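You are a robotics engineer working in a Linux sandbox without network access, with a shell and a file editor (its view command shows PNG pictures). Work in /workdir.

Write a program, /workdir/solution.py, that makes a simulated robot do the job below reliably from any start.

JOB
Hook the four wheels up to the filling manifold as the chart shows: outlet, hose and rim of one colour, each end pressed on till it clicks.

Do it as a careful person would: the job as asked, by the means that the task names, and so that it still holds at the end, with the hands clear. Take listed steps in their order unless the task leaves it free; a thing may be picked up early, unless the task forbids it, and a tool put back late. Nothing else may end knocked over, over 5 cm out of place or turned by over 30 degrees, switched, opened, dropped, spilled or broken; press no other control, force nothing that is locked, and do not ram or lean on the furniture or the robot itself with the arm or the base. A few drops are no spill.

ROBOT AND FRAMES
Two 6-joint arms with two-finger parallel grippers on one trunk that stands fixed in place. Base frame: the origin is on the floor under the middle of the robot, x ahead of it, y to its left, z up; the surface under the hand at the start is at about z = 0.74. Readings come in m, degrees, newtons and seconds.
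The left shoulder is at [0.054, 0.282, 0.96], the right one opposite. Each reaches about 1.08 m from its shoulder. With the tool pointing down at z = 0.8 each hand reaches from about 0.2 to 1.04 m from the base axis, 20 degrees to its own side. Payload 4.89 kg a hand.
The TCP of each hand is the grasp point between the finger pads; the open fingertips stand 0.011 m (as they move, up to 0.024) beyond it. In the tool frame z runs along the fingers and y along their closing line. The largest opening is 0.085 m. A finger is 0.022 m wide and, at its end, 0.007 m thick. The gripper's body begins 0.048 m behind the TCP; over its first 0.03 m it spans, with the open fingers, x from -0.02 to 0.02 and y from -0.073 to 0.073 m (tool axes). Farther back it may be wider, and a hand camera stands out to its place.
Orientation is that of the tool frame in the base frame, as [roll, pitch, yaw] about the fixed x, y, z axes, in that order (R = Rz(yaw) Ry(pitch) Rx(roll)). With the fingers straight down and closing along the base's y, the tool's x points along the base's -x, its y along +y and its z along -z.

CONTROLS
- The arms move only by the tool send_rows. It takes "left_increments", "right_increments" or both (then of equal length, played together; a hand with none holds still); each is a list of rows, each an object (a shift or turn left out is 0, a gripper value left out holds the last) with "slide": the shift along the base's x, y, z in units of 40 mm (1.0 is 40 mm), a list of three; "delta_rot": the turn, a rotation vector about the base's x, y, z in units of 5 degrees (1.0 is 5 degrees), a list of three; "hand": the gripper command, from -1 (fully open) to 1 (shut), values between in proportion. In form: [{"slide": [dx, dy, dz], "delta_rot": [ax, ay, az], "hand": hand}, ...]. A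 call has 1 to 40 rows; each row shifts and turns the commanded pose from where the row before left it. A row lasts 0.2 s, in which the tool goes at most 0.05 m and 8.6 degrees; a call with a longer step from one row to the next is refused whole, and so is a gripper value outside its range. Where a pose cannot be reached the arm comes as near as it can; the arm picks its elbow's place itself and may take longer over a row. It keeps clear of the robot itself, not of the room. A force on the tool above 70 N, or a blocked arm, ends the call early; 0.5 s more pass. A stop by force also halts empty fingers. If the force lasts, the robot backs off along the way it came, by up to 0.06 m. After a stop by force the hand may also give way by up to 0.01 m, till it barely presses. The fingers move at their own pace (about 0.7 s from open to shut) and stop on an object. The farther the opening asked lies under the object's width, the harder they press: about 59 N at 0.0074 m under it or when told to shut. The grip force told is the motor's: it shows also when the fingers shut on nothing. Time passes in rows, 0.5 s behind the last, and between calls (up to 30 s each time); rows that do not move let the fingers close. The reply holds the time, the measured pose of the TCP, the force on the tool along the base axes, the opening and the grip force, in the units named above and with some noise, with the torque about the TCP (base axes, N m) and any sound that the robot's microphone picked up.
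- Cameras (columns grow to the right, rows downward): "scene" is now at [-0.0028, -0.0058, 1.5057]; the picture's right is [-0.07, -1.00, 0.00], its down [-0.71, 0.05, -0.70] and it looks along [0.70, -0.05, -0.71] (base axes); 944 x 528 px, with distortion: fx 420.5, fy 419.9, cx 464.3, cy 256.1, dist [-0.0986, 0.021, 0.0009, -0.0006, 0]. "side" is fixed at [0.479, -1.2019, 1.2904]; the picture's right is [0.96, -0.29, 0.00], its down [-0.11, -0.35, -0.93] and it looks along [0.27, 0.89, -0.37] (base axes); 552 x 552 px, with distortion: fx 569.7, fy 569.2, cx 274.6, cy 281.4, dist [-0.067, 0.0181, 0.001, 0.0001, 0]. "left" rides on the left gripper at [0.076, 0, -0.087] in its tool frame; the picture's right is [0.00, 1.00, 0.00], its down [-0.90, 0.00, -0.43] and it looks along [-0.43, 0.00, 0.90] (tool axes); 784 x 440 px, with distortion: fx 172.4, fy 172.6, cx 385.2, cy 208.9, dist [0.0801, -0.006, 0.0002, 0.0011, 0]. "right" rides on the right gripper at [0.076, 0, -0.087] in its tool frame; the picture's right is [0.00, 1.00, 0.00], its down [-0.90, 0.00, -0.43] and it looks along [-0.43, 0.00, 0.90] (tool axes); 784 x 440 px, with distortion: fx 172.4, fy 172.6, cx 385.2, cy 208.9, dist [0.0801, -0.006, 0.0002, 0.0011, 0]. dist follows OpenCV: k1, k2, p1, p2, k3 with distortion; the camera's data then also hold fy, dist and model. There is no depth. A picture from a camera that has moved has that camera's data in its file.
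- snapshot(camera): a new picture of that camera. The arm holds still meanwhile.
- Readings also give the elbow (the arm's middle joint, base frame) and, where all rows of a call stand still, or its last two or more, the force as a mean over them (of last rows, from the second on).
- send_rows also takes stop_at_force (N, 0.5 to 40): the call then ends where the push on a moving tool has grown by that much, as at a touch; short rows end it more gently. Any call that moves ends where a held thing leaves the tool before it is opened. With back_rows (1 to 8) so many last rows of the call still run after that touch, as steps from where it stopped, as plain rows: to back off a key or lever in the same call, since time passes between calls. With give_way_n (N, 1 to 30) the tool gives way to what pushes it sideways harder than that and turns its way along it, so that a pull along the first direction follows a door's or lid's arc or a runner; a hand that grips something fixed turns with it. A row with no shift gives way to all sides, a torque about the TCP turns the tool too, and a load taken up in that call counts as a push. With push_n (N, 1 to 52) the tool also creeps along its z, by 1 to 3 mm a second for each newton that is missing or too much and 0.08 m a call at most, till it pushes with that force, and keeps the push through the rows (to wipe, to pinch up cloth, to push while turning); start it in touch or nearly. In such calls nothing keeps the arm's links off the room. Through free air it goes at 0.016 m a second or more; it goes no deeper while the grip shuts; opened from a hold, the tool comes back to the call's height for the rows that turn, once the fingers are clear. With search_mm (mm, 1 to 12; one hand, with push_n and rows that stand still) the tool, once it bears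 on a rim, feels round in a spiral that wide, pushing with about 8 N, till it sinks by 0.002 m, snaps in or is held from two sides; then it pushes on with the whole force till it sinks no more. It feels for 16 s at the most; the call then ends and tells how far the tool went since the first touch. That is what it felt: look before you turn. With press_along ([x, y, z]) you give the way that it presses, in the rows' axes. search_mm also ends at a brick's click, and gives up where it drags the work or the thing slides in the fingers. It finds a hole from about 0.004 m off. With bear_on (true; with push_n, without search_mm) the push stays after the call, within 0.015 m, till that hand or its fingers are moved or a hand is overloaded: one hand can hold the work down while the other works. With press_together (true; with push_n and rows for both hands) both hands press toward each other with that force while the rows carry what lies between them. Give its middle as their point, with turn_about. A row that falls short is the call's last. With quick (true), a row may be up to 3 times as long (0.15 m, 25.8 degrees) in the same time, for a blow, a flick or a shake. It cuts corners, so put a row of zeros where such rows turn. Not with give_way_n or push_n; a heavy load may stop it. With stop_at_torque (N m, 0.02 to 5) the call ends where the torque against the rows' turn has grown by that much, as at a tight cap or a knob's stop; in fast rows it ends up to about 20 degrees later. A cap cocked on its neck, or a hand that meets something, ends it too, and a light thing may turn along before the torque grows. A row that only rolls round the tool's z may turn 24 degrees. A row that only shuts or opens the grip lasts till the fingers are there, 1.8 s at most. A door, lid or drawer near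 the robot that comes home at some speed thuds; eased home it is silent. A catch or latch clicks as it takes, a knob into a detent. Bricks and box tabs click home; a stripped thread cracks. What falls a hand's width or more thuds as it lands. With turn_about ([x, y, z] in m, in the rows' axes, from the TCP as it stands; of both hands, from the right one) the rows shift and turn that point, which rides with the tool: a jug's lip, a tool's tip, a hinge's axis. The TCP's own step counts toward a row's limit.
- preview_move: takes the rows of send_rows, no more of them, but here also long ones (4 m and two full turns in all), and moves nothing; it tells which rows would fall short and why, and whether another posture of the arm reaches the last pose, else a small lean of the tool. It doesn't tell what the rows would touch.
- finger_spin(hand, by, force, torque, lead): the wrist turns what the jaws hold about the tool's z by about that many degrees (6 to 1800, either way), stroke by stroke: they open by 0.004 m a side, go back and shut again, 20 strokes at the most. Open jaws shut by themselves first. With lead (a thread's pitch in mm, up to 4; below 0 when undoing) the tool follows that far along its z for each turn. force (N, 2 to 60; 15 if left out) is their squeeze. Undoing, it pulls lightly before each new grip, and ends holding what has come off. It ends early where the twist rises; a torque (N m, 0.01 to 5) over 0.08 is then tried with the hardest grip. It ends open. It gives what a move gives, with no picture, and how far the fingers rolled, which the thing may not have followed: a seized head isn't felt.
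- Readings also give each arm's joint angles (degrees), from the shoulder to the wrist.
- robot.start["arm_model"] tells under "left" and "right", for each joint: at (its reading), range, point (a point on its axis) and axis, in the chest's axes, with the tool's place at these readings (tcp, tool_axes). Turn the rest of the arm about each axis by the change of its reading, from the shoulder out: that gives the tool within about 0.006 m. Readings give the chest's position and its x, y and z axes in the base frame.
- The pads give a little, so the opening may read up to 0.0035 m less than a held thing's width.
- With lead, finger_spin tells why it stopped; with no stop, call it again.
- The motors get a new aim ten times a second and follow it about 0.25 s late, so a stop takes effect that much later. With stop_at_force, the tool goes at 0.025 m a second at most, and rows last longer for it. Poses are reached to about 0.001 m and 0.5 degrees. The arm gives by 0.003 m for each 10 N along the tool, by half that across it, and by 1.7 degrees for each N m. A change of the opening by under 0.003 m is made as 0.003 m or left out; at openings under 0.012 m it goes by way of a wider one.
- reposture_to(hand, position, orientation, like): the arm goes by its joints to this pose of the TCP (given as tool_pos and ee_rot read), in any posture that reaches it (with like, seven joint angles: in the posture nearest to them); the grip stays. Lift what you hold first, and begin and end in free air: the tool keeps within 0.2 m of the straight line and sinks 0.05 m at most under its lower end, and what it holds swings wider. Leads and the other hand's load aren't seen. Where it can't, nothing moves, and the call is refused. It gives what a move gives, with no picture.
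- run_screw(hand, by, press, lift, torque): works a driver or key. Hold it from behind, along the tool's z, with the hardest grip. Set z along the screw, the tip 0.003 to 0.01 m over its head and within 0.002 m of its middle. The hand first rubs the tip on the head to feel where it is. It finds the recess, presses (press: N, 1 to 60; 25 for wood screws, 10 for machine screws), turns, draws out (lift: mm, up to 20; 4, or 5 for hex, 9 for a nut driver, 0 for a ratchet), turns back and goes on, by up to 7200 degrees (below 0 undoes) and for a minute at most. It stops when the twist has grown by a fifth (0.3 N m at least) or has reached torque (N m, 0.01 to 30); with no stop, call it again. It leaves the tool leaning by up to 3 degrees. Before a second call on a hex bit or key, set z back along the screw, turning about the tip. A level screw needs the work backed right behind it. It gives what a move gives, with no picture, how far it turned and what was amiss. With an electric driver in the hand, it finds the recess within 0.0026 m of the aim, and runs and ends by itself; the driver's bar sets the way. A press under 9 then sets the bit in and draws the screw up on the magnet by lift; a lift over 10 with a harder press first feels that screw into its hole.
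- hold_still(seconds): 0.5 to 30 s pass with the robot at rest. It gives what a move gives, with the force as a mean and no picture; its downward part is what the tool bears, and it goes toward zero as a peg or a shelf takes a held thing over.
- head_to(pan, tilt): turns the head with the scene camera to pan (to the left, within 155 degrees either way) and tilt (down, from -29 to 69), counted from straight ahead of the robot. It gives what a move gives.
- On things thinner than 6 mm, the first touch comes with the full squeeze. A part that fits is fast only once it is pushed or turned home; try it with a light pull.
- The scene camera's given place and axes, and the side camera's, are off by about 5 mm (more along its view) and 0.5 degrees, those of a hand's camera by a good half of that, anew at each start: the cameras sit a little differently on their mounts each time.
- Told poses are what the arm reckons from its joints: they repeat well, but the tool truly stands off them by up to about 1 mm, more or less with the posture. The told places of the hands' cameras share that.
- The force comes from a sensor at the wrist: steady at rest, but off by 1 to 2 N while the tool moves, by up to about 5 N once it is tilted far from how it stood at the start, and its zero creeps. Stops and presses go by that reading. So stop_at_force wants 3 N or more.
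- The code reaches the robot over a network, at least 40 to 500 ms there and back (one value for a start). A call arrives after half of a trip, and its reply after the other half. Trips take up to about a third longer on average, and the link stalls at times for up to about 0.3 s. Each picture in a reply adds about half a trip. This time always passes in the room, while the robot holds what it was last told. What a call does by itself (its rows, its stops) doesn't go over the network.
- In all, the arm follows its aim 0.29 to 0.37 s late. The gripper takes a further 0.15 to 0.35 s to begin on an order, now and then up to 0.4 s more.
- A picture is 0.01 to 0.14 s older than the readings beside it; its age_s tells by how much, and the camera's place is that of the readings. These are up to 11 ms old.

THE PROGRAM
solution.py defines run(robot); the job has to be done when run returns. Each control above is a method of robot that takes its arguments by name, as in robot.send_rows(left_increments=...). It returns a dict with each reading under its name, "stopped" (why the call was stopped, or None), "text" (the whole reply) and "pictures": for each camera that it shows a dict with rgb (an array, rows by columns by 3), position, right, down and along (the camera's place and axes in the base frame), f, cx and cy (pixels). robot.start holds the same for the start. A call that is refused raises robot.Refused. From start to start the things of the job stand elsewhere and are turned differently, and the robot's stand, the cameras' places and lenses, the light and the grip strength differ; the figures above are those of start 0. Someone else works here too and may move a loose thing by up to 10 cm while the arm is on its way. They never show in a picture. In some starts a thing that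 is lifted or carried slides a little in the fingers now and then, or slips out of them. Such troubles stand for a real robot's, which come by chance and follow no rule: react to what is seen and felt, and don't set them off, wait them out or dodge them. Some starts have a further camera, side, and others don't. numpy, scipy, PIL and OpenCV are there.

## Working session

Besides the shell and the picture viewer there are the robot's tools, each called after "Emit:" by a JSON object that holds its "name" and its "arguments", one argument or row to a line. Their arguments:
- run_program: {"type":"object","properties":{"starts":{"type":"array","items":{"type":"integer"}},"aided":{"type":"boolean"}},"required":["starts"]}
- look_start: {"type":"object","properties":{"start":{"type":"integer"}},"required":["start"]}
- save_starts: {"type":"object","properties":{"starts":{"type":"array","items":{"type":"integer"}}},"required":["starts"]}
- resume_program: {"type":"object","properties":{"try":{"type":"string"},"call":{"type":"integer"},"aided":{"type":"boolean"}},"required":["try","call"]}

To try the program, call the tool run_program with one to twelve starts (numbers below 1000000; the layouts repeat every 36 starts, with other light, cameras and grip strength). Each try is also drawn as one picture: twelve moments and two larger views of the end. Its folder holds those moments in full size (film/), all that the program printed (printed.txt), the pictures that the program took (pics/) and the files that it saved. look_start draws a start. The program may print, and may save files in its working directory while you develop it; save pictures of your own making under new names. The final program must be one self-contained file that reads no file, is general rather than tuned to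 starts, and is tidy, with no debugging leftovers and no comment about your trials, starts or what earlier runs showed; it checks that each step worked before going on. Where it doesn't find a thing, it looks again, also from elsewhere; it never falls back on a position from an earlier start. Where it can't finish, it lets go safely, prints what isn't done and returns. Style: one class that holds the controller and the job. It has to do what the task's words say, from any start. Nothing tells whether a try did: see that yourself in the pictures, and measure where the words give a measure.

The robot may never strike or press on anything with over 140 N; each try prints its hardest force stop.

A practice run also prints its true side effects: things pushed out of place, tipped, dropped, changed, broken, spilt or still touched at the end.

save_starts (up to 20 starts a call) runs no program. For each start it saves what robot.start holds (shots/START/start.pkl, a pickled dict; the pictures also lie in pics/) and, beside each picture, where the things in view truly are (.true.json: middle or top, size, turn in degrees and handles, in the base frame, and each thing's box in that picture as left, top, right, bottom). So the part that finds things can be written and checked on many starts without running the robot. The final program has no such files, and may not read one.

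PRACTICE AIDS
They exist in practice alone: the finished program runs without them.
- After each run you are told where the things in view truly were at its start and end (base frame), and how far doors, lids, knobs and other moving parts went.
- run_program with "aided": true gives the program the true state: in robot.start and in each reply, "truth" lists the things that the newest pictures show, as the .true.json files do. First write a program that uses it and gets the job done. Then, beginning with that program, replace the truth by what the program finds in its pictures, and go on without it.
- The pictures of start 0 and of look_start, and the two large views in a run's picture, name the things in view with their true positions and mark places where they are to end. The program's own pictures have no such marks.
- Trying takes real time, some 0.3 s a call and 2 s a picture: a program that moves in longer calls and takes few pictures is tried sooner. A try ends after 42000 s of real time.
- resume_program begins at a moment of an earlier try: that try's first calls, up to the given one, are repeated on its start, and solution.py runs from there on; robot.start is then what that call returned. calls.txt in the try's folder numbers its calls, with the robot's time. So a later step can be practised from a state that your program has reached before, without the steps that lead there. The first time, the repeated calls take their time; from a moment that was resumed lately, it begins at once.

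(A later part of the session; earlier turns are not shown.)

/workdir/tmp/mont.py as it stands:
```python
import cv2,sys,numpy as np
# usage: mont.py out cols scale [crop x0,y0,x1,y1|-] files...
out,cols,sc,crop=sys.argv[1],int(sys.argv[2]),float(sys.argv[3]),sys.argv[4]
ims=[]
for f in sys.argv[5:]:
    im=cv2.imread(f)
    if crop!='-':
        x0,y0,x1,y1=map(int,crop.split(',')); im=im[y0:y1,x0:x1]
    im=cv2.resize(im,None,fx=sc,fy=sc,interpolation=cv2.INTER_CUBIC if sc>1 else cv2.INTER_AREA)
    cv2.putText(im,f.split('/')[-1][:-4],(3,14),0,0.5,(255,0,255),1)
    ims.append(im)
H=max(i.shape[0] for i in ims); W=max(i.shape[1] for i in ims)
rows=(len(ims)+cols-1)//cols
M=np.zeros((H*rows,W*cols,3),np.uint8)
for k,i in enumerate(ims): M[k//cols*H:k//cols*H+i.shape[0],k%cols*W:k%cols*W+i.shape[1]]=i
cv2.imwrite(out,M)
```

View /workdir/tmp/a.png

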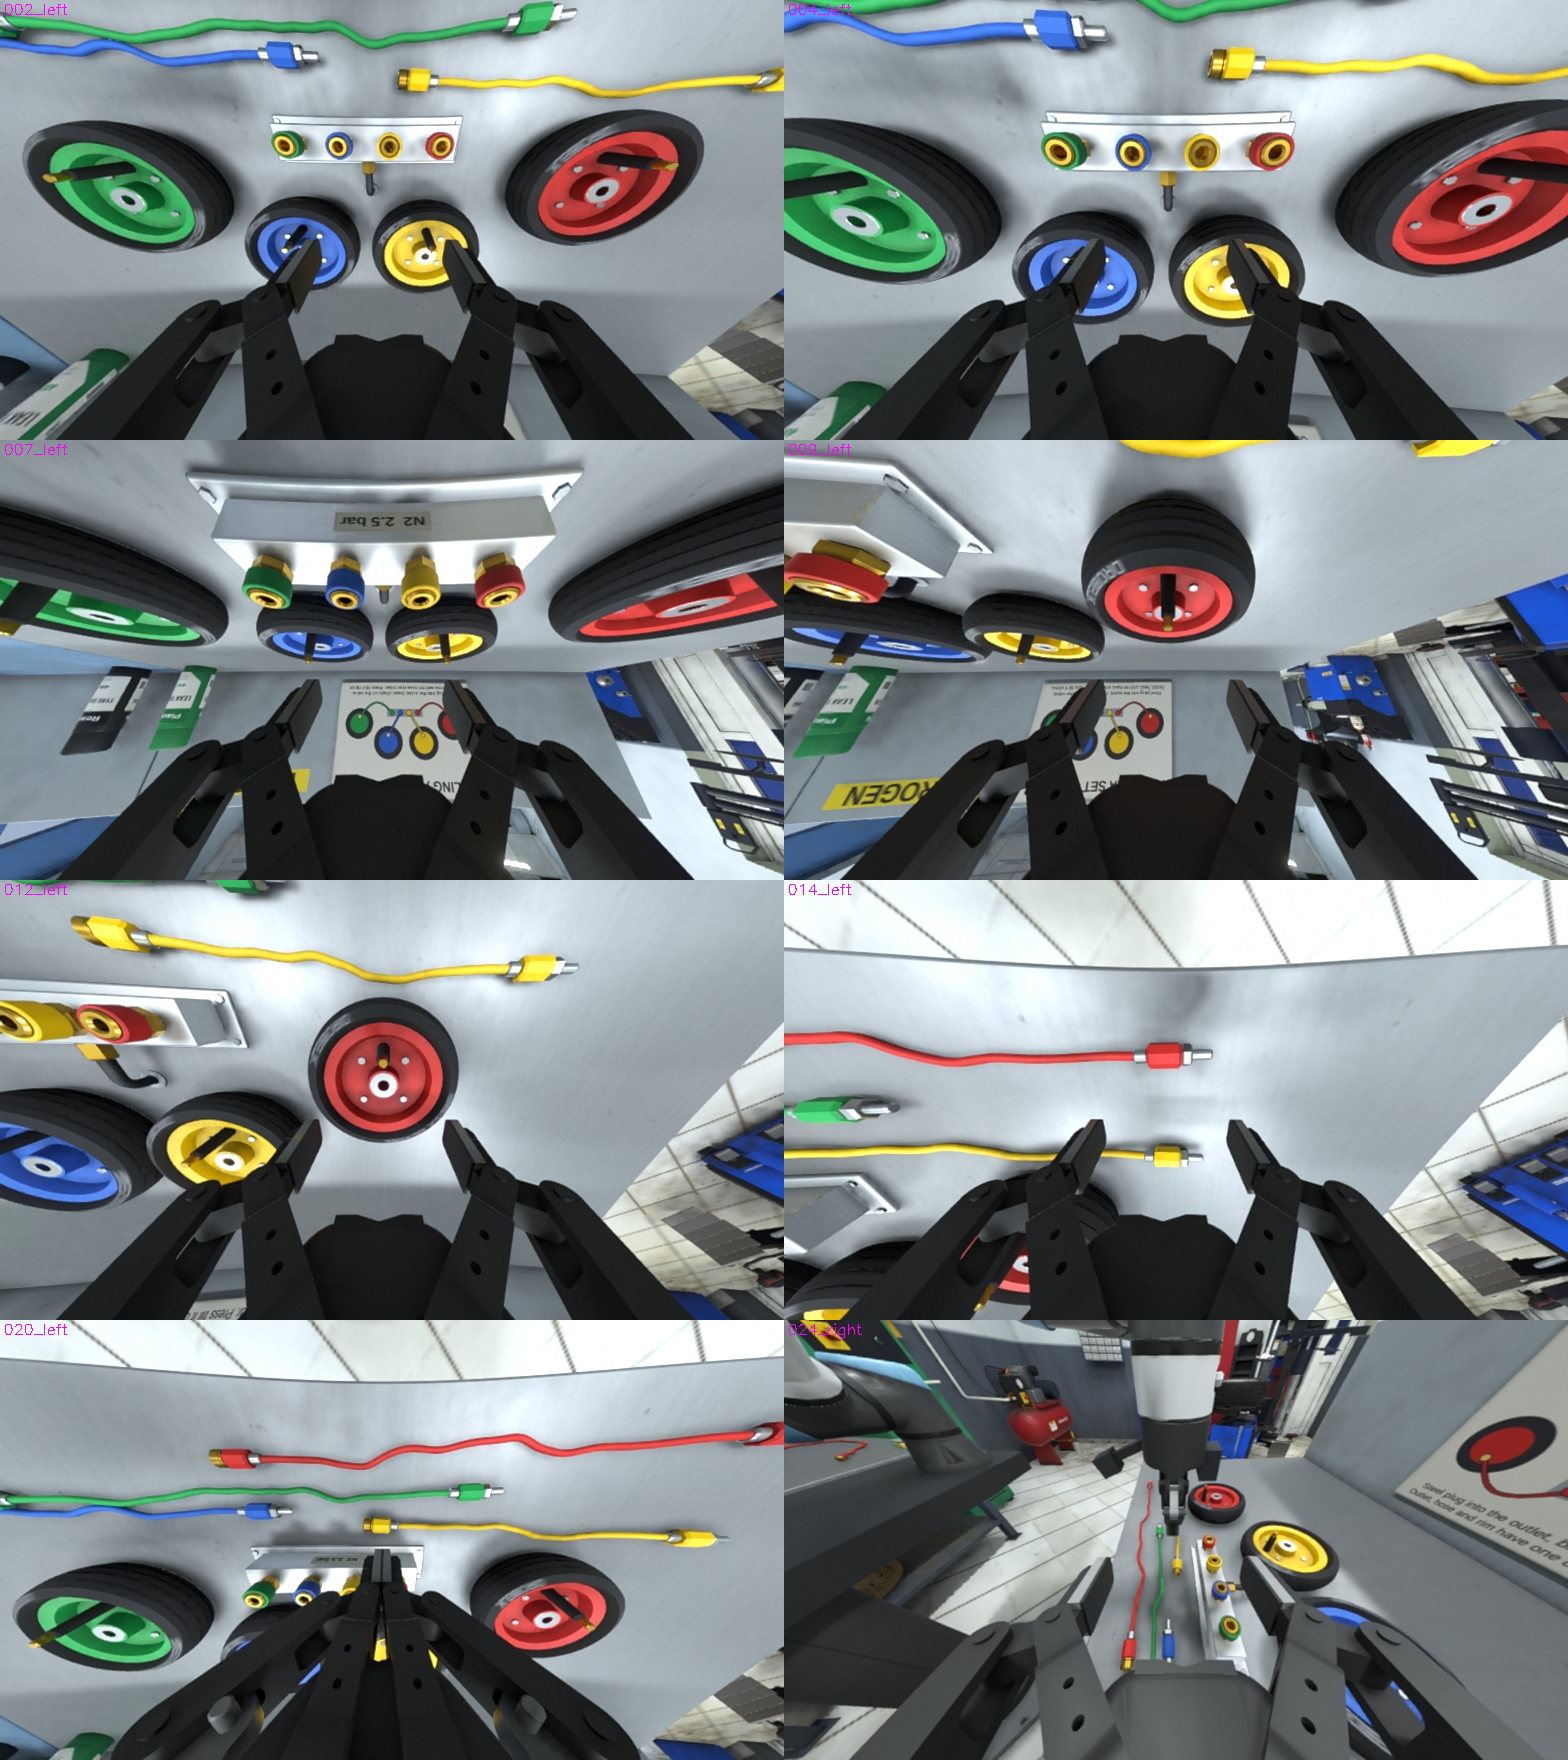

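```bash
cd /workdir; cat > tmp/u.py <<'E'
import cv2,json,numpy as np
def load(f):
    f=f[:-4] if f.endswith('.png') else f
    c=json.load(open(f+'.json')); c['rgb']=cv2.imread(f+'.png')[:,:,::-1].copy(); return c
def Rm(c): return np.array([c['right'],c['down'],c['along']],float)
def K(c): return np.array([[c['f'],0,c['cx']],[0,c['fy'],c['cy']],[0,0,1.]])
def proj(c,P):
    P=np.atleast_2d(P).astype(float); q=(P-np.array(c['position']))@Rm(c).T
    x=q[:,0]/q[:,2]; y=q[:,1]/q[:,2]; k1,k2,p1,p2,k3=c['dist']; r2=x*x+y*y; g=1+k1*r2+k2*r2*r2+k3*r2**3
    return np.stack([c['f']*(x*g+2*p1*x*y+p2*(r2+2*x*x))+c['cx'],c['fy']*(y*g+p1*(r2+2*y*y)+2*p2*x*y)+c['cy']],1)
def ray(c,uv):
    p=cv2.undistortPointsIter(np.array(uv,float).reshape(-1,1,2),K(c),np.array(c['dist'],float),None,None,(3,50,1e-9)).reshape(-1,2)
    d=np.column_stack([p,np.ones(len(p))])@Rm(c); return d/np.linalg.norm(d,axis=1,keepdims=True)
def tri(obs):
    A=np.zeros((3,3)); b=np.zeros(3)
    for c,uv in obs:
        d=ray(c,uv)[0]; M=np.eye(3)-np.outer(d,d); A+=M; b+=M@np.array(c['position'])
    P=np.linalg.solve(A,b); return P,[np.round(proj(c,P)[0]-uv,1) for c,uv in obs]
def plane(c,O,U,V,su,sv,res=0.0001):
    u=np.arange(su[0],su[1],res); v=np.arange(sv[0],sv[1],res); uu,vv=np.meshgrid(u,v)
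    P=np.array(O)+uu.reshape(-1,1)*np.array(U)+vv.reshape(-1,1)*np.array(V)
    p=proj(c,P).reshape(len(v),len(u),2).astype(np.float32)
    return cv2.remap(c['rgb'],p[...,0],p[...,1],cv2.INTER_CUBIC)[:,:,::-1].copy()
def grid(im,step=50):
    for x in range(0,im.shape[1],step): im[:8 if x%(2*step) else 16,x]=(255,0,255); im[::step,x]=(255,0,255)
    for y in range(0,im.shape[0],step): im[y,:8 if y%(2*step) else 16]=(255,0,255)
    return im
E
P=runs/003_start0/pics; python tmp/mont.py tmp/a1.png 1 4 220,90,560,190 $P/007_left.png $P/004_left.png;python tmp/mont.py tmp/a2.png 3 5 330,130,440,240 $P/014_left.png $P/012_left.png $P/009_left.png; python tmp/mont.py tmp/a3.png 1 2 - $P/017_left.png; python - <<'E'
import cv2,numpy as np
a=[cv2.imread(f'tmp/a{i}.png') for i in (1,2,3)]
a[2]=a[2][100:700]
W=max(i.shape[1] for i in a)
cv2.imwrite('tmp/a.png',np.vstack([np.pad(i,((0,0),(0,W-i.shape[1]),(0,0))) for i in a]))
E
```

```text
(no output)
```

View /workdir/tmp/a.png

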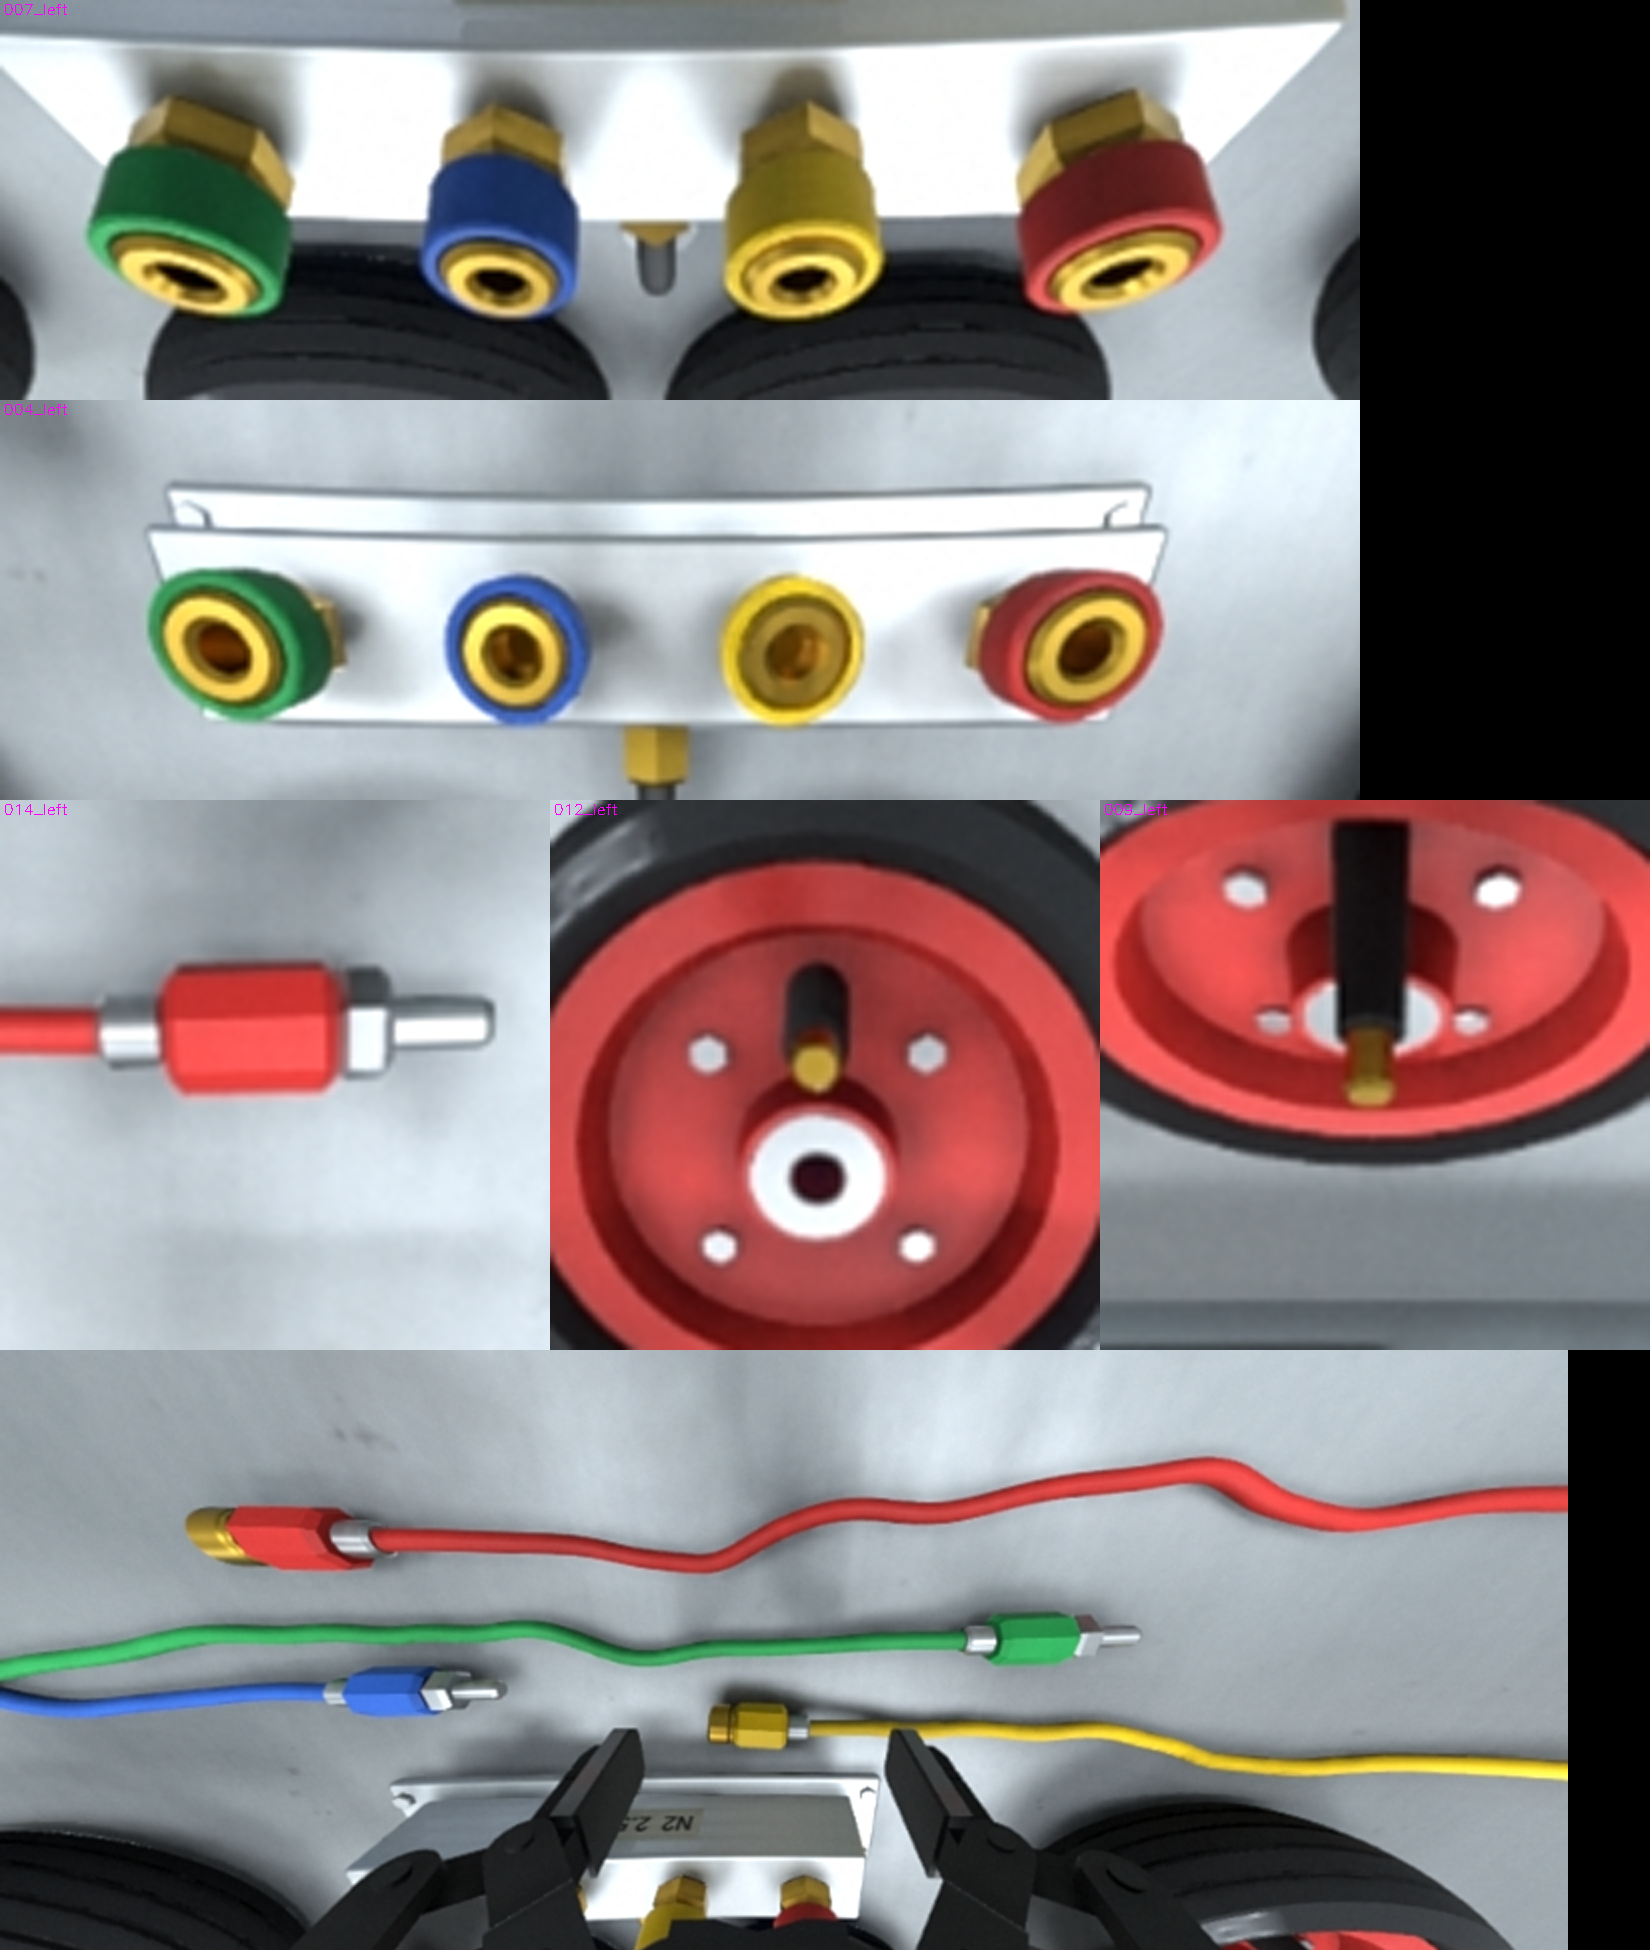

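```bash
cd /workdir; cat > tmp/t.py <<'E'
import sys; sys.path.insert(0,'tmp')
from u import *
P='runs/003_start0/pics/'
c4,c7,c12,c9,c14,c17,c2=[load(P+f'{n:03d}_left') for n in (4,7,12,9,14,17,2)]
f=lambda x,y,y0:(220+(x+.5)/4-.5,90+(y-y0+.5)/4-.5)
for a,b in [((222,648),(185,279)),((513,652),(498,279)),((797,652),(803,280)),((1091,645),(1125,272))]:
    print(tri([(c4,f(*a,400)),(c7,f(*b,0))]))
g=lambda x,y,x0:(330+(x-x0+.5)/5-.5,130+(y-800+.5)/5-.5)
print(tri([(c12,g(816,1068,550)),(c9,g(1369,1090,1100))]))
print(tri([(c12,g(818,1177,550)),(c9,g(1372,1015,1100))]))
a=grid(plane(c14,[0.655,0.405,0.749],[0,1,0],[1,0,0],(-.04,.04),(-.02,.02)))
b=grid(plane(c17,[0.74,0.056,0.749],[0,1,0],[1,0,0],(-.04,.04),(-.02,.02)))
c=grid(plane(c4,[0.82,0.0,0.803],[0,1,0],[1,0,0],(-.08,.08),(-.02,.02)))
d=grid(plane(c12,[0.855,0.265,0.783],[0,1,0],[1,0,0],(-.1,.1),(-.1,.1),0.00025),40)
e=grid(plane(c9,[0.828,0.265,0.74],[0,1,0],[0,0,1],(-.04,.04),(0.02,.1)))
cv2.imwrite('tmp/a.png',np.vstack([np.hstack([a,b]),c,np.hstack([d,e[:800]])]))
E
python tmp/t.py
```

```text
(array([ 0.80107783, -0.07598997,  0.80923306]), [array([-0.8, -0.2]), array([ 0.8, -0.1])])
(array([ 0.80097408, -0.02699223,  0.80854556]), [array([-0.2, -0. ]), array([ 0.1, -0. ])])
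(array([0.8008468 , 0.02268086, 0.80902228]), [array([ 0.2, -0. ]), array([-0.2, -0. ])])
(array([0.8004507 , 0.07217958, 0.80900899]), [array([ 0.8, -0.2]), array([-0.9, -0.1])])
(array([0.82265608, 0.26276125, 0.81831074]), [array([-0.2,  0. ]), array([ 0.2, -0. ])])
(array([0.85577201, 0.26289137, 0.78505022]), [array([-0.,  0.]), array([0., 0.])])
```

View /workdir/tmp/a.png

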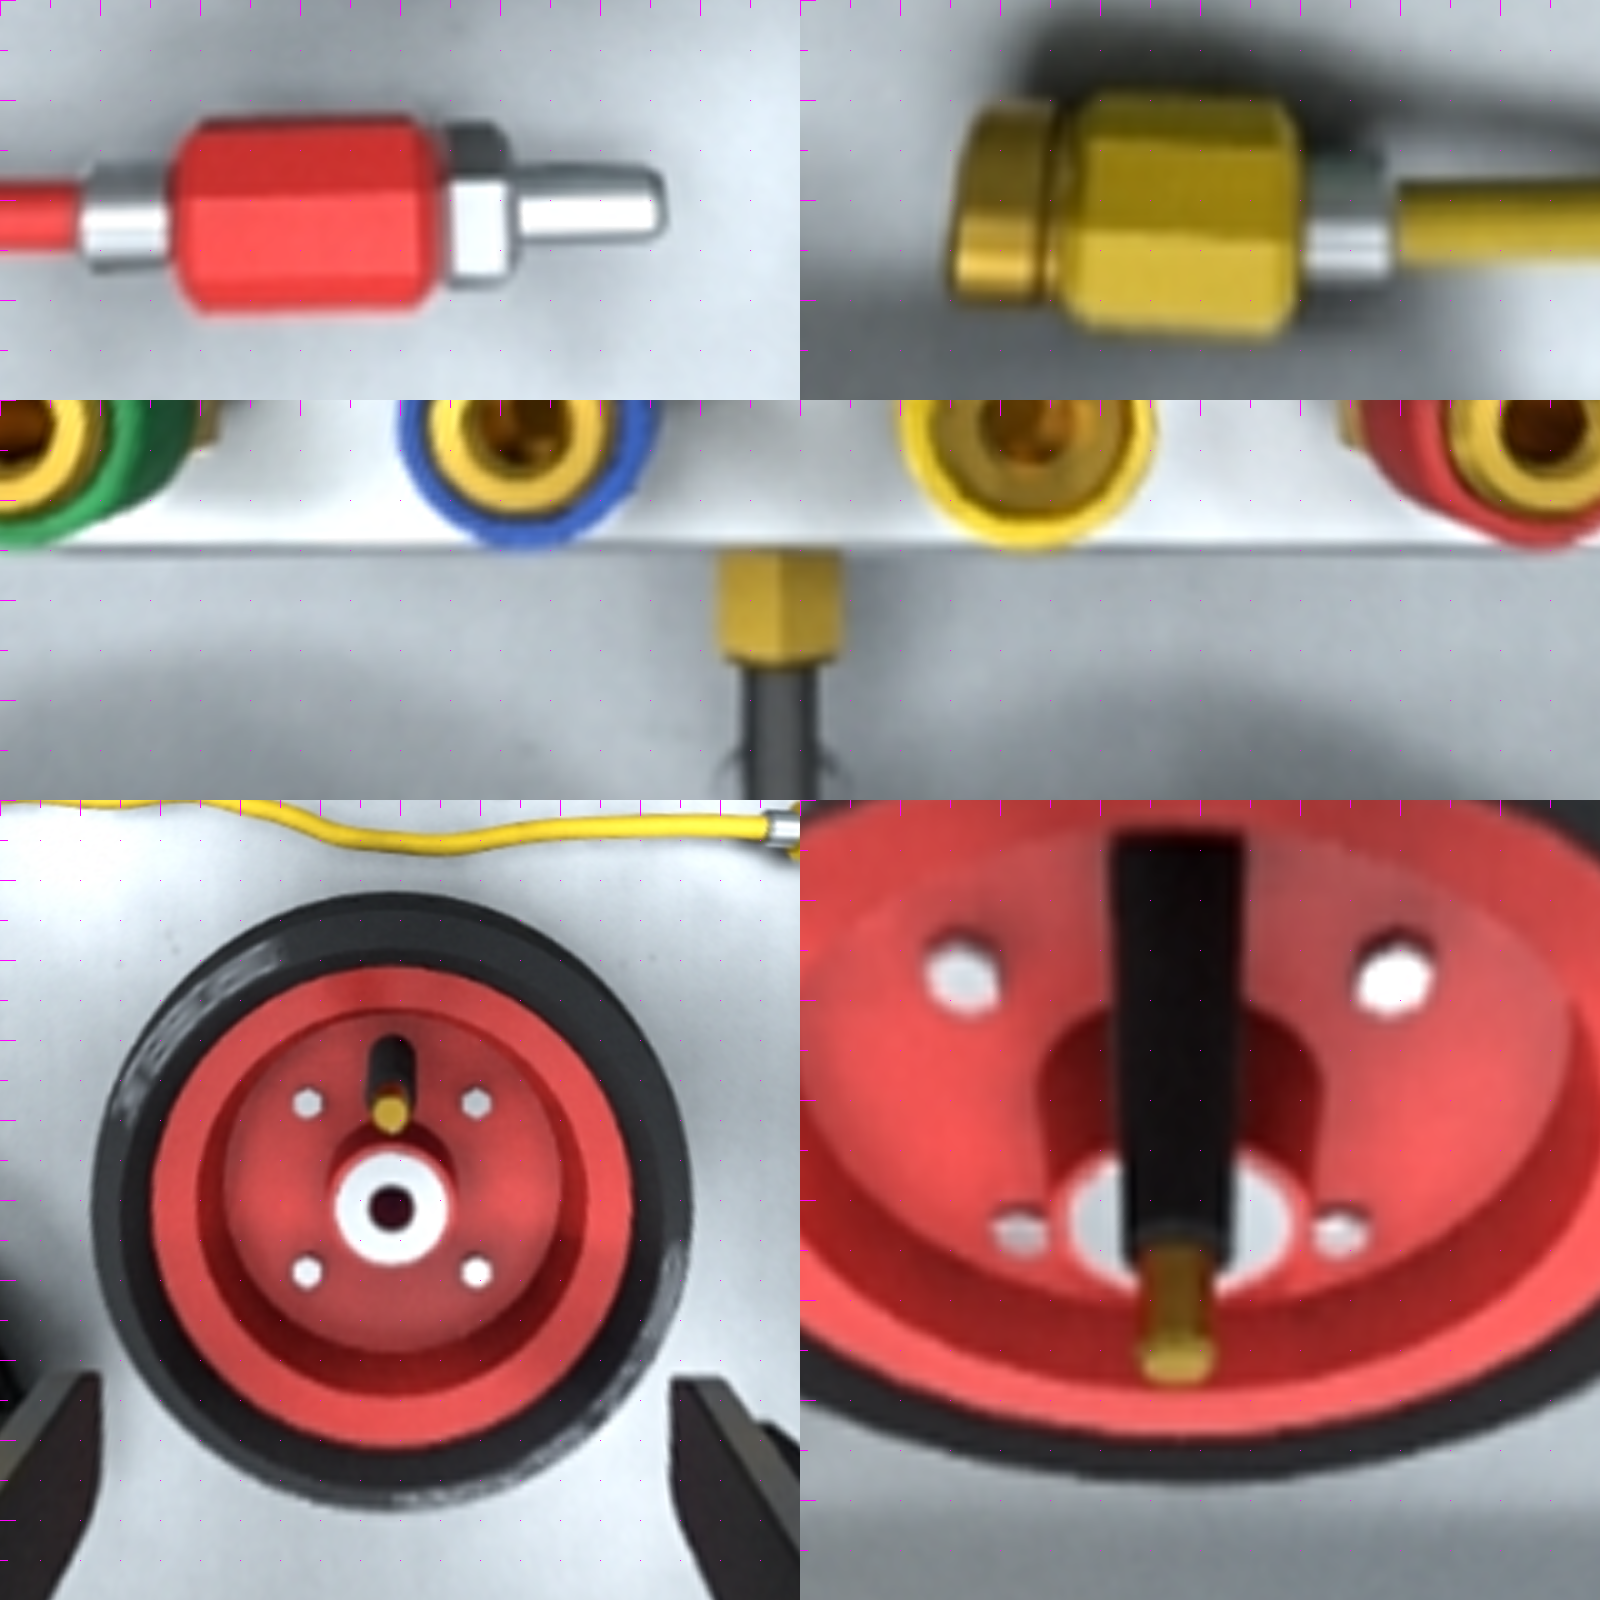

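```bash
cd /workdir; cat > tmp/base.py <<'E'
import numpy as np, pickle
from scipy.spatial.transform import Rotation as Rot
np.set_printoptions(precision=4,suppress=True,linewidth=200)
def unit(v):
    v=np.array(v,float); return v/np.linalg.norm(v)
def pose(r,h):
    return np.array(r[h+'_tool_pos']), Rot.from_euler('xyz',r[h+'_ee_rot'],degrees=True).as_matrix()
def frame(z,xh):
    z=unit(z); x=np.array(xh,float); x-=z*(x@z); x=unit(x)
    return np.column_stack([x,np.cross(z,x),z])
DOWN=np.array([0,0,-1.]); UP=-DOWN
class C:
    def __init__(s,robot):
        s.robot=robot; s.r=robot.start; s.n=0
    def show(s,h,tag=''):
        r=s.r
        known=('time_s','left_','right_','chest','head','left joints','right joints')
        extra=[l for l in r['text'].split('\n') if not l.startswith(known)]
        print(tag,h,'t',r['time_s'],r[h+'_tool_pos'],r[h+'_ee_rot'],'F',r[h+'_force'],'M',r[h+'_moment'],'w',r[h+'_gripper_width'],r[h+'_gripper_force'],'q',r[h+'_joint angles'],'STOP' if r['stopped'] else '',r['stopped'] or '',extra)
    def rows(s,h,rows,tag='',**kw):
        s.r=s.robot.send_rows(**{h+'_increments':rows},**kw); s.show(h,tag)
    def move(s,h,p,R=None,hand=None,v=0.04,tag='',**kw):
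        p0,R0=pose(s.r,h)
        if R is None: R=R0
        d=np.array(p)-p0; w=Rot.from_matrix(R@R0.T).as_rotvec(degrees=True)
        n=int(max(np.linalg.norm(d)/v,np.linalg.norm(w)/8))+1
        row={'slide':list(d/n/0.04),'delta_rot':list(w/n/5)}
        if hand is not None: row['hand']=hand
        s.rows(h,[row]*n,tag+' to %s'%np.round(p,4),**kw)
    def by(s,h,d,**kw):
        s.move(h,pose(s.r,h)[0]+np.array(d),**kw)
    def grip(s,h,v):
        s.rows(h,[{'hand':v}],'grip')
    def snap(s,*cs):
        for c in cs:
            r=s.robot.snapshot(camera=c); s.n+=1
            if 'truth' in r: s.truth={t['name']:t for t in r['truth']}
            pickle.dump((r,{k:v for k,v in s.r.items() if k!='pictures'}),open(f'snap{s.n:03d}.pkl','wb'))
    def tell(s,*names):
        for k,t in s.truth.items():
            if any(n in k for n in names): print('   T',{a:b for a,b in t.items() if a not in('box','size')})
    def pick(s,h,c,a,tilt=45,off=0.0):
        a=unit(a); t=np.radians(tilt)
        R=frame(a*np.sin(t)+DOWN*np.cos(t),a)
        low=R@np.array([-0.011,0,0.0235])
        p=np.array([c[0],c[1],0.7415])-low+a*off
        s.move(h,p-R[:,2]*0.04+UP*0.05,R,hand=0.05)
        s.snap(h)
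        s.move(h,p-R[:,2]*0.02,R)
        s.move(h,p,R,v=0.01)
        s.snap(h)
        s.grip(h,1); s.snap(h)
        p1,R1=pose(s.r,h)
        return R1.T@(np.array(c)-p1), R1.T@a
def upright(az,tilt=45):
    t=np.radians(90-tilt); az=np.radians(az)
    return frame(np.array([np.cos(az),np.sin(az),0])*np.sin(t)+DOWN*np.cos(t),DOWN)
E
cat tmp/base.py - > solution.py <<'E'
def run(robot):
    c=C(robot)
    h='left'
    a=unit([np.cos(np.radians(85)),np.sin(np.radians(85)),0])
    ctr=np.array([0.757,0.406,0.749])
    g,ax=c.pick(h,ctr-a*0.0065,a)
    print(g,ax)
    c.by(h,[0,0,0.03],v=0.02); c.snap(h); c.tell('yellow')
    c.by(h,[-0.05,-0.1,0.12]); c.snap(h,'scene','side'); c.tell('yellow')
    R=upright(0)
    c.move(h,[0.70,0.15,0.93],R); c.snap(h,'scene','side'); c.tell('yellow')
    tip=g+ax*0.0355
    o=np.array([0.801,0.0245,0.809])
    c.move(h,o+UP*0.05-R@tip,R);
    c.move(h,o+UP*0.006-R@tip,R); c.snap(h,'scene','side'); c.tell('yellow')
    for i in range(14):
        c.rows(h,[{'slide':[0,0,-0.002/0.04]},{},{},{}],'step')
        if np.linalg.norm(c.r[h+'_force'])>45: break
    c.snap(h,'scene','side'); c.tell('yellow')
E
```

```text
(no output)
```

Emit:
{"name": "run_program", "arguments": {
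  "starts": [0],
  "aided": true
}}

```text
start 0: the program ran to its end; ended at 44 s after 39 calls; force stops 0; side effects: fh yellow hose plug is still touched; picture: runs/004_start0/film.png
truly, at the start (base frame, m): red filling hose middle [0.659, 0.156, 0.744]; red hose plug middle [0.655, 0.405, 0.749], turned -172.0 degrees; red valve chuck middle [0.666, -0.086, 0.749], turned -175.0 degrees; green filling hose middle [0.706, -0.086, 0.744]; green hose plug middle [0.699, 0.163, 0.749], turned -171.0 degrees; green valve chuck middle [0.713, -0.328, 0.749], turned -174.0 degrees; yellow filling hose middle [0.75, 0.227, 0.745]; yellow hose plug middle [0.757, 0.406, 0.749], turned -175.0 degrees; yellow valve chuck middle [0.74, 0.056, 0.749], turned -179.0 degrees; blue filling hose middle [0.726, -0.255, 0.745]; blue hose plug middle [0.722, -0.076, 0.749], turned -171.0 degrees; blue valve chuck middle [0.726, -0.427, 0.749], turned -174.0 degrees; green-rimmed wheel middle [0.867, -0.271, 0.779], turned -93.0 degrees; red-rimmed wheel middle [0.855, 0.265, 0.779], turned -90.0 degrees
truly, at the end (base frame, m): red filling hose middle [0.659, 0.156, 0.744]; red hose plug middle [0.655, 0.405, 0.749], turned -172.0 degrees; red valve chuck middle [0.666, -0.086, 0.749], turned -175.0 degrees; green filling hose middle [0.706, -0.086, 0.744]; green hose plug middle [0.699, 0.163, 0.749], turned -171.0 degrees; green valve chuck middle [0.713, -0.328, 0.749], turned -174.0 degrees; yellow filling hose middle [0.812, -0.035, 0.862]; yellow hose plug middle [0.8, 0.025, 0.825], turned 1.0 degrees; yellow valve chuck middle [0.752, -0.024, 0.758], turned -118.0 degrees; blue filling hose middle [0.726, -0.255, 0.745]; blue hose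 plug middle [0.722, -0.076, 0.749], turned -171.0 degrees; blue valve chuck middle [0.726, -0.427, 0.749], turned -174.0 degrees; yellow-rimmed wheel middle [0.955, 0.08, 0.779], turned -91.0 degrees; blue-rimmed wheel middle [0.95, -0.098, 0.779], turned -90.0 degrees; red-rimmed wheel middle [0.855, 0.265, 0.779], turned -90.0 degrees; green-rimmed wheel middle [0.867, -0.271, 0.779], turned -93.0 degrees
0.22, -0.19] w 0.0181 58.8 q [24.3, 49.0, 0.0, 87.2, 178.6, 107.1, 17.7]   []
step left t 27.0 [0.7839, 0.0248, 0.8512] [179.8, 45.3, -180.0] F [0.9, 3.3, 5.0] M [-0.15, 0.12, -0.15] w 0.0181 58.8 q [24.3, 49.2, 0.0, 87.2, 179.0, 107.2, 17.6]   []
step left t 28.6 [0.784, 0.0247, 0.8509] [179.6, 45.4, 180.0] F [0.4, 5.1, 7.0] M [-0.05, 0.09, -0.1] w 0.0181 58.7 q [24.4, 49.3, 0.0, 87.1, 179.0, 107.4, 17.6]   []
step left t 30.2 [0.7842, 0.0248, 0.8492] [179.6, 45.5, 179.9] F [1.0, 6.2, 8.4] M [-0.1, 0.26, -0.15] w 0.0181 58.9 q [24.4, 49.5, 0.0, 87.0, 179.2, 107.5, 17.6]   []
step left t 31.9 [0.7842, 0.0248, 0.8489] [179.6, 45.6, 180.0] F [0.2, 6.3, 10.8] M [-0.07, 0.24, -0.14] w 0.0181 59.0 q [24.4, 49.6, 0.0, 87.1, 179.4, 107.5, 17.6]   []
step left t 33.5 [0.784, 0.025, 0.8455] [179.5, 45.5, 179.9] F [0.6, 6.5, 9.1] M [-0.06, 0.26, -0.14] w 0.0181 58.6 q [24.4, 49.9, 0.0, 87.0, 179.6, 107.5, 17.6]   []
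step left t 35.1 [0.7842, 0.025, 0.8449] [179.6, 45.6, 180.0] F [0.8, 6.3, 11.3] M [-0.09, 0.14, -0.17] w 0.0181 58.5 q [24.4, 50.0, 0.0, 87.1, 179.9, 107.5, 17.6]   []
step left t 36.7 [0.7841, 0.0249, 0.8444] [179.6, 45.8, -180.0] F [0.1, 6.6, 14.2] M [-0.05, 0.12, -0.15] w 0.0181 59.0 q [24.4, 50.1, 0.0, 87.1, 180.2, 107.6, 17.6]   []
step left t 38.4 [0.7841, 0.025, 0.844] [179.6, 45.9, 180.0] F [-0.2, 6.7, 16.4] M [-0.05, 0.08, -0.15] w 0.0181 58.5 q [24.4, 50.2, 0.0, 87.2, 180.4, 107.6, 17.6]   []
step left t 40.0 [0.7837, 0.0251, 0.8433] [179.6, 46.1, -179.9] F [-0.4, 7.2, 19.4] M [-0.05, 0.06, -0.15] w 0.0181 58.7 q [24.4, 50.3, 0.0, 87.2, 180.7, 107.7, 17.6]   []
step left t 41.6 [0.7837, 0.0251, 0.841] [179.6, 46.1, -179.9] F [1.5, 6.7, 18.8] M [-0.06, 0.0, -0.16] w 0.0181 58.2 q [24.4, 50.5, 0.0, 87.2, 181.0, 107.7, 17.6]   []
step left t 43.2 [0.7836, 0.0251, 0.841] [179.7, 46.2, -179.9] F [-1.1, 7.7, 21.8] M [-0.06, 0.03, -0.17] w 0.0181 58.8 q [24.4, 50.6, 0.0, 87.2, 181.2, 107.8, 17.6]   []
   T {'name': 'yellow filling hose', 'centre': [0.812, -0.035, 0.862], 'corners': [[0.8, 0.024, 0.854], [0.766, -0.036, 0.77], [0.822, -0.071, 0.853], [0.832, -0.026, 0.923]], 'top_z': 0.923}
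   T {'name': 'yellow hose plug', 'centre': [0.8, 0.025, 0.825], 'yaw': 1.0, 'tilt': 1, 'foot_top_z': [0.795, 0.854]}
   T {'name': 'yellow valve chuck', 'centre': [0.752, -0.024, 0.758], 'yaw': -118.0, 'tilt': 56, 'foot_top_z': [0.736, 0.78]}
   T {'name': 'yellow-rimmed wheel', 'centre': [0.955, 0.08, 0.779], 'yaw': -91.0, 'tilt': 0, 'foot_top_z': [0.74, 0.818]}
```

```bash
cd /workdir; R=runs/004_start0; head -38 $R/printed.txt | cut -c1-260; ls $R/pics/*.png | tail -n +5 | xargs -n1 basename | tr '\n' ' '; python tmp/mont.py tmp/a.png 3 0.7 - $(ls $R/pics/*left.png | tail -n +2);  python tmp/mont.py tmp/b.png 4 1.6 130,130,400,400 $(ls $R/pics/*side.png | tail -n +2)
```

```text
 to [0.7532 0.3625 0.8442] left t 3.4 [0.7539, 0.3628, 0.8433] [-179.9, -45.0, 84.9] F [0.3, 3.9, 2.4] M [-0.64, -0.05, 0.07] w 0.0405 0.1 q [7.8, 44.4, 0.0, 84.2, 125.9, 135.0, -86.2]   []
 to [0.7544 0.3766 0.78  ] left t 4.8 [0.7547, 0.3765, 0.7807] [179.9, -45.1, 85.0] F [0.2, 3.8, 1.9] M [-0.59, -0.06, 0.05] w 0.0405 0.0 q [6.7, 49.9, 0.0, 85.6, 133.9, 135.1, -87.7]   []
 to [0.7557 0.3907 0.7659] left t 6.3 [0.7554, 0.3909, 0.7661] [180.0, -45.1, 85.0] F [1.7, 3.6, 1.7] M [-0.55, 0.07, 0.2] w 0.0405 0.0 q [5.5, 51.2, 0.0, 86.2, 137.1, 135.1, -89.4]   []
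grip left t 8.1 [0.7554, 0.3909, 0.766] [180.0, -45.1, 85.0] F [1.7, 4.0, 1.6] M [-0.57, 0.08, 0.2] w 0.0181 58.8 q [5.5, 51.2, 0.0, 86.2, 137.1, 135.1, -89.4]   []
[-0.0059  0.0003  0.0181] [ 0.7059 -0.      0.7083]
 to [0.7554 0.3909 0.796 ] left t 9.6 [0.7559, 0.3907, 0.7951] [179.9, -45.0, 85.0] F [0.2, 3.7, 1.2] M [-0.55, -0.06, 0.02] w 0.0181 59.3 q [5.5, 48.4, 0.0, 86.3, 134.3, 135.0, -89.4]   []
   T {'name': 'yellow filling hose', 'centre': [0.748, 0.228, 0.758], 'corners': [[0.754, 0.377, 0.778], [0.741, 0.078, 0.749], [0.741, 0.078, 0.749], [0.754, 0.377, 0.778]], 'top_z': 0.778}
   T {'name': 'yellow hose plug', 'centre': [0.757, 0.406, 0.778], 'yaw': -1.0, 'tilt': 90, 'foot_top_z': [0.769, 0.788]}
   T {'name': 'yellow valve chuck', 'centre': [0.74, 0.057, 0.749], 'yaw': 177.0, 'tilt': 90, 'foot_top_z': [0.74, 0.758]}
   T {'name': 'yellow-rimmed wheel', 'centre': [0.955, 0.08, 0.779], 'yaw': -91.0, 'tilt': 0, 'foot_top_z': [0.74, 0.818]}
 to [0.7059 0.2907 0.9151] left t 11.6 [0.7054, 0.2907, 0.9157] [180.0, -45.1, 85.0] F [0.6, 4.8, 1.3] M [-0.62, -0.01, 0.07] w 0.0181 59.2 q [14.4, 36.0, 0.0, 84.9, 111.7, 134.3, -76.9]   []
   T {'name': 'yellow filling hose', 'centre': [0.711, 0.163, 0.812], 'corners': [[0.704, 0.277, 0.899], [0.704, 0.277, 0.899], [0.735, 0.042, 0.749], [0.735, 0.042, 0.749]], 'top_z': 0.899}
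   T {'name': 'yellow hose plug', 'centre': [0.706, 0.306, 0.899], 'yaw': 0.0, 'tilt': 90, 'foot_top_z': [0.89, 0.908]}
   T {'name': 'yellow valve chuck', 'centre': [0.74, 0.021, 0.749], 'yaw': -167.0, 'tilt': 90, 'foot_top_z': [0.74, 0.758]}
   T {'name': 'yellow-rimmed wheel', 'centre': [0.955, 0.08, 0.779], 'yaw': -91.0, 'tilt': 0, 'foot_top_z': [0.74, 0.818]}
 to [0.7  0.15 0.93] left t 16.3 [0.7003, 0.1503, 0.9306] [-179.8, 45.0, -179.9] F [-0.2, 2.9, 0.9] M [-0.25, 0.13, -0.26] w 0.0181 58.9 q [15.5, 28.4, 0.0, 112.0, 184.3, 100.8, 11.2]   []
   T {'name': 'yellow filling hose', 'centre': [0.747, 0.066, 0.906], 'corners': [[0.717, 0.149, 0.951], [0.716, 0.149, 0.943], [0.744, 0.002, 0.783], [0.744, 0.002, 0.783]], 'top_z': 0.978}
   T {'name': 'yellow hose plug', 'centre': [0.716, 0.149, 0.914], 'yaw': 0.0, 'tilt': 1, 'foot_top_z': [0.885, 0.943]}
   T {'name': 'yellow valve chuck', 'centre': [0.74, -0.004, 0.763], 'yaw': -102.0, 'tilt': 19, 'foot_top_z': [0.739, 0.787]}
   T {'name': 'yellow-rimmed wheel', 'centre': [0.955, 0.08, 0.779], 'yaw': -91.0, 'tilt': 0, 'foot_top_z': [0.74, 0.818]}
 to [0.7839 0.0242 0.9032] left t 18.6 [0.7845, 0.0243, 0.9029] [179.8, 45.1, -180.0] F [-0.9, 3.5, 2.2] M [-0.32, 0.17, -0.33] w 0.0181 58.5 q [24.3, 44.4, 0.0, 86.6, 173.5, 107.1, 17.6]   []
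 to [0.7839 0.0242 0.8592] left t 19.8 [0.7835, 0.0244, 0.8586] [179.9, 45.2, -180.0] F [0.1, 2.2, 2.8] M [-0.18, 0.3, -0.17] w 0.0181 58.5 q [24.3, 48.4, 0.0, 87.2, 178.1, 107.1, 17.7]   []
   T {'name': 'yellow filling hose', 'centre': [0.813, -0.037, 0.867], 'corners': [[0.8, 0.024, 0.871], [0.766, -0.036, 0.77], [0.822, -0.071, 0.853], [0.836, -0.041, 0.926]], 'top_z': 0.93}
   T {'name': 'yellow hose plug', 'centre': [0.799, 0.024, 0.842], 'yaw': 1.0, 'tilt': 1, 'foot_top_z': [0.813, 0.871]}
   T {'name': 'yellow valve chuck', 'centre': [0.752, -0.024, 0.758], 'yaw': -118.0, 'tilt': 56, 'foot_top_z': [0.736, 0.78]}
   T {'name': 'yellow-rimmed wheel', 'centre': [0.955, 0.08, 0.779], 'yaw': -91.0, 'tilt': 0, 'foot_top_z': [0.74, 0.818]}
step left t 22.1 [0.7836, 0.0245, 0.8564] [179.9, 45.1, 180.0] F [-0.1, 2.6, 2.1] M [-0.22, 0.22, -0.2] w 0.0181 58.7 q [24.3, 48.6, 0.0, 87.2, 178.3, 107.1, 17.7]   []
step left t 23.7 [0.7835, 0.0249, 0.8544] [179.9, 45.1, 180.0] F [-0.2, 2.6, 2.3] M [-0.22, 0.22, -0.2] w 0.0181 58.5 q [24.3, 48.8, 0.0, 87.2, 178.5, 107.1, 17.7]   []
step left t 25.4 [0.7836, 0.0246, 0.8524] [179.9, 45.1, 180.0] F [-0.2, 2.6, 2.3] M [-0.21, 0.22, -0.19] w 0.0181 58.8 q [24.3, 49.0, 0.0, 87.2, 178.6, 107.1, 17.7]   []
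step left t 27.0 [0.7839, 0.0248, 0.8512] [179.8, 45.3, -180.0] F [0.9, 3.3, 5.0] M [-0.15, 0.12, -0.15] w 0.0181 58.8 q [24.3, 49.2, 0.0, 87.2, 179.0, 107.2, 17.6]   []
step left t 28.6 [0.784, 0.0247, 0.8509] [179.6, 45.4, 180.0] F [0.4, 5.1, 7.0] M [-0.05, 0.09, -0.1] w 0.0181 58.7 q [24.4, 49.3, 0.0, 87.1, 179.0, 107.4, 17.6]   []
step left t 30.2 [0.7842, 0.0248, 0.8492] [179.6, 45.5, 179.9] F [1.0, 6.2, 8.4] M [-0.1, 0.26, -0.15] w 0.0181 58.9 q [24.4, 49.5, 0.0, 87.0, 179.2, 107.5, 17.6]   []
step left t 31.9 [0.7842, 0.0248, 0.8489] [179.6, 45.6, 180.0] F [0.2, 6.3, 10.8] M [-0.07, 0.24, -0.14] w 0.0181 59.0 q [24.4, 49.6, 0.0, 87.1, 179.4, 107.5, 17.6]   []
step left t 33.5 [0.784, 0.025, 0.8455] [179.5, 45.5, 179.9] F [0.6, 6.5, 9.1] M [-0.06, 0.26, -0.14] w 0.0181 58.6 q [24.4, 49.9, 0.0, 87.0, 179.6, 107.5, 17.6]   []
step left t 35.1 [0.7842, 0.025, 0.8449] [179.6, 45.6, 180.0] F [0.8, 6.3, 11.3] M [-0.09, 0.14, -0.17] w 0.0181 58.5 q [24.4, 50.0, 0.0, 87.1, 179.9, 107.5, 17.6]   []
step left t 36.7 [0.7841, 0.0249, 0.8444] [179.6, 45.8, -180.0] F [0.1, 6.6, 14.2] M [-0.05, 0.12, -0.15] w 0.0181 59.0 q [24.4, 50.1, 0.0, 87.1, 180.2, 107.6, 17.6]   []
step left t 38.4 [0.7841, 0.025, 0.844] [179.6, 45.9, 180.0] F [-0.2, 6.7, 16.4] M [-0.05, 0.08, -0.15] w 0.0181 58.5 q [24.4, 50.2, 0.0, 87.2, 180.4, 107.6, 17.6]   []
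step left t 40.0 [0.7837, 0.0251, 0.8433] [179.6, 46.1, -179.9] F [-0.4, 7.2, 19.4] M [-0.05, 0.06, -0.15] w 0.0181 58.7 q [24.4, 50.3, 0.0, 87.2, 180.7, 107.7, 17.6]   []
002_left.png 006_left.png 008_left.png 010_left.png 013_left.png 014_scene.png 015_side.png 017_left.png 018_scene.png 019_side.png 022_left.png 023_scene.png 024_side.png 042_left.png 044_scene.png 045_side.png 
```

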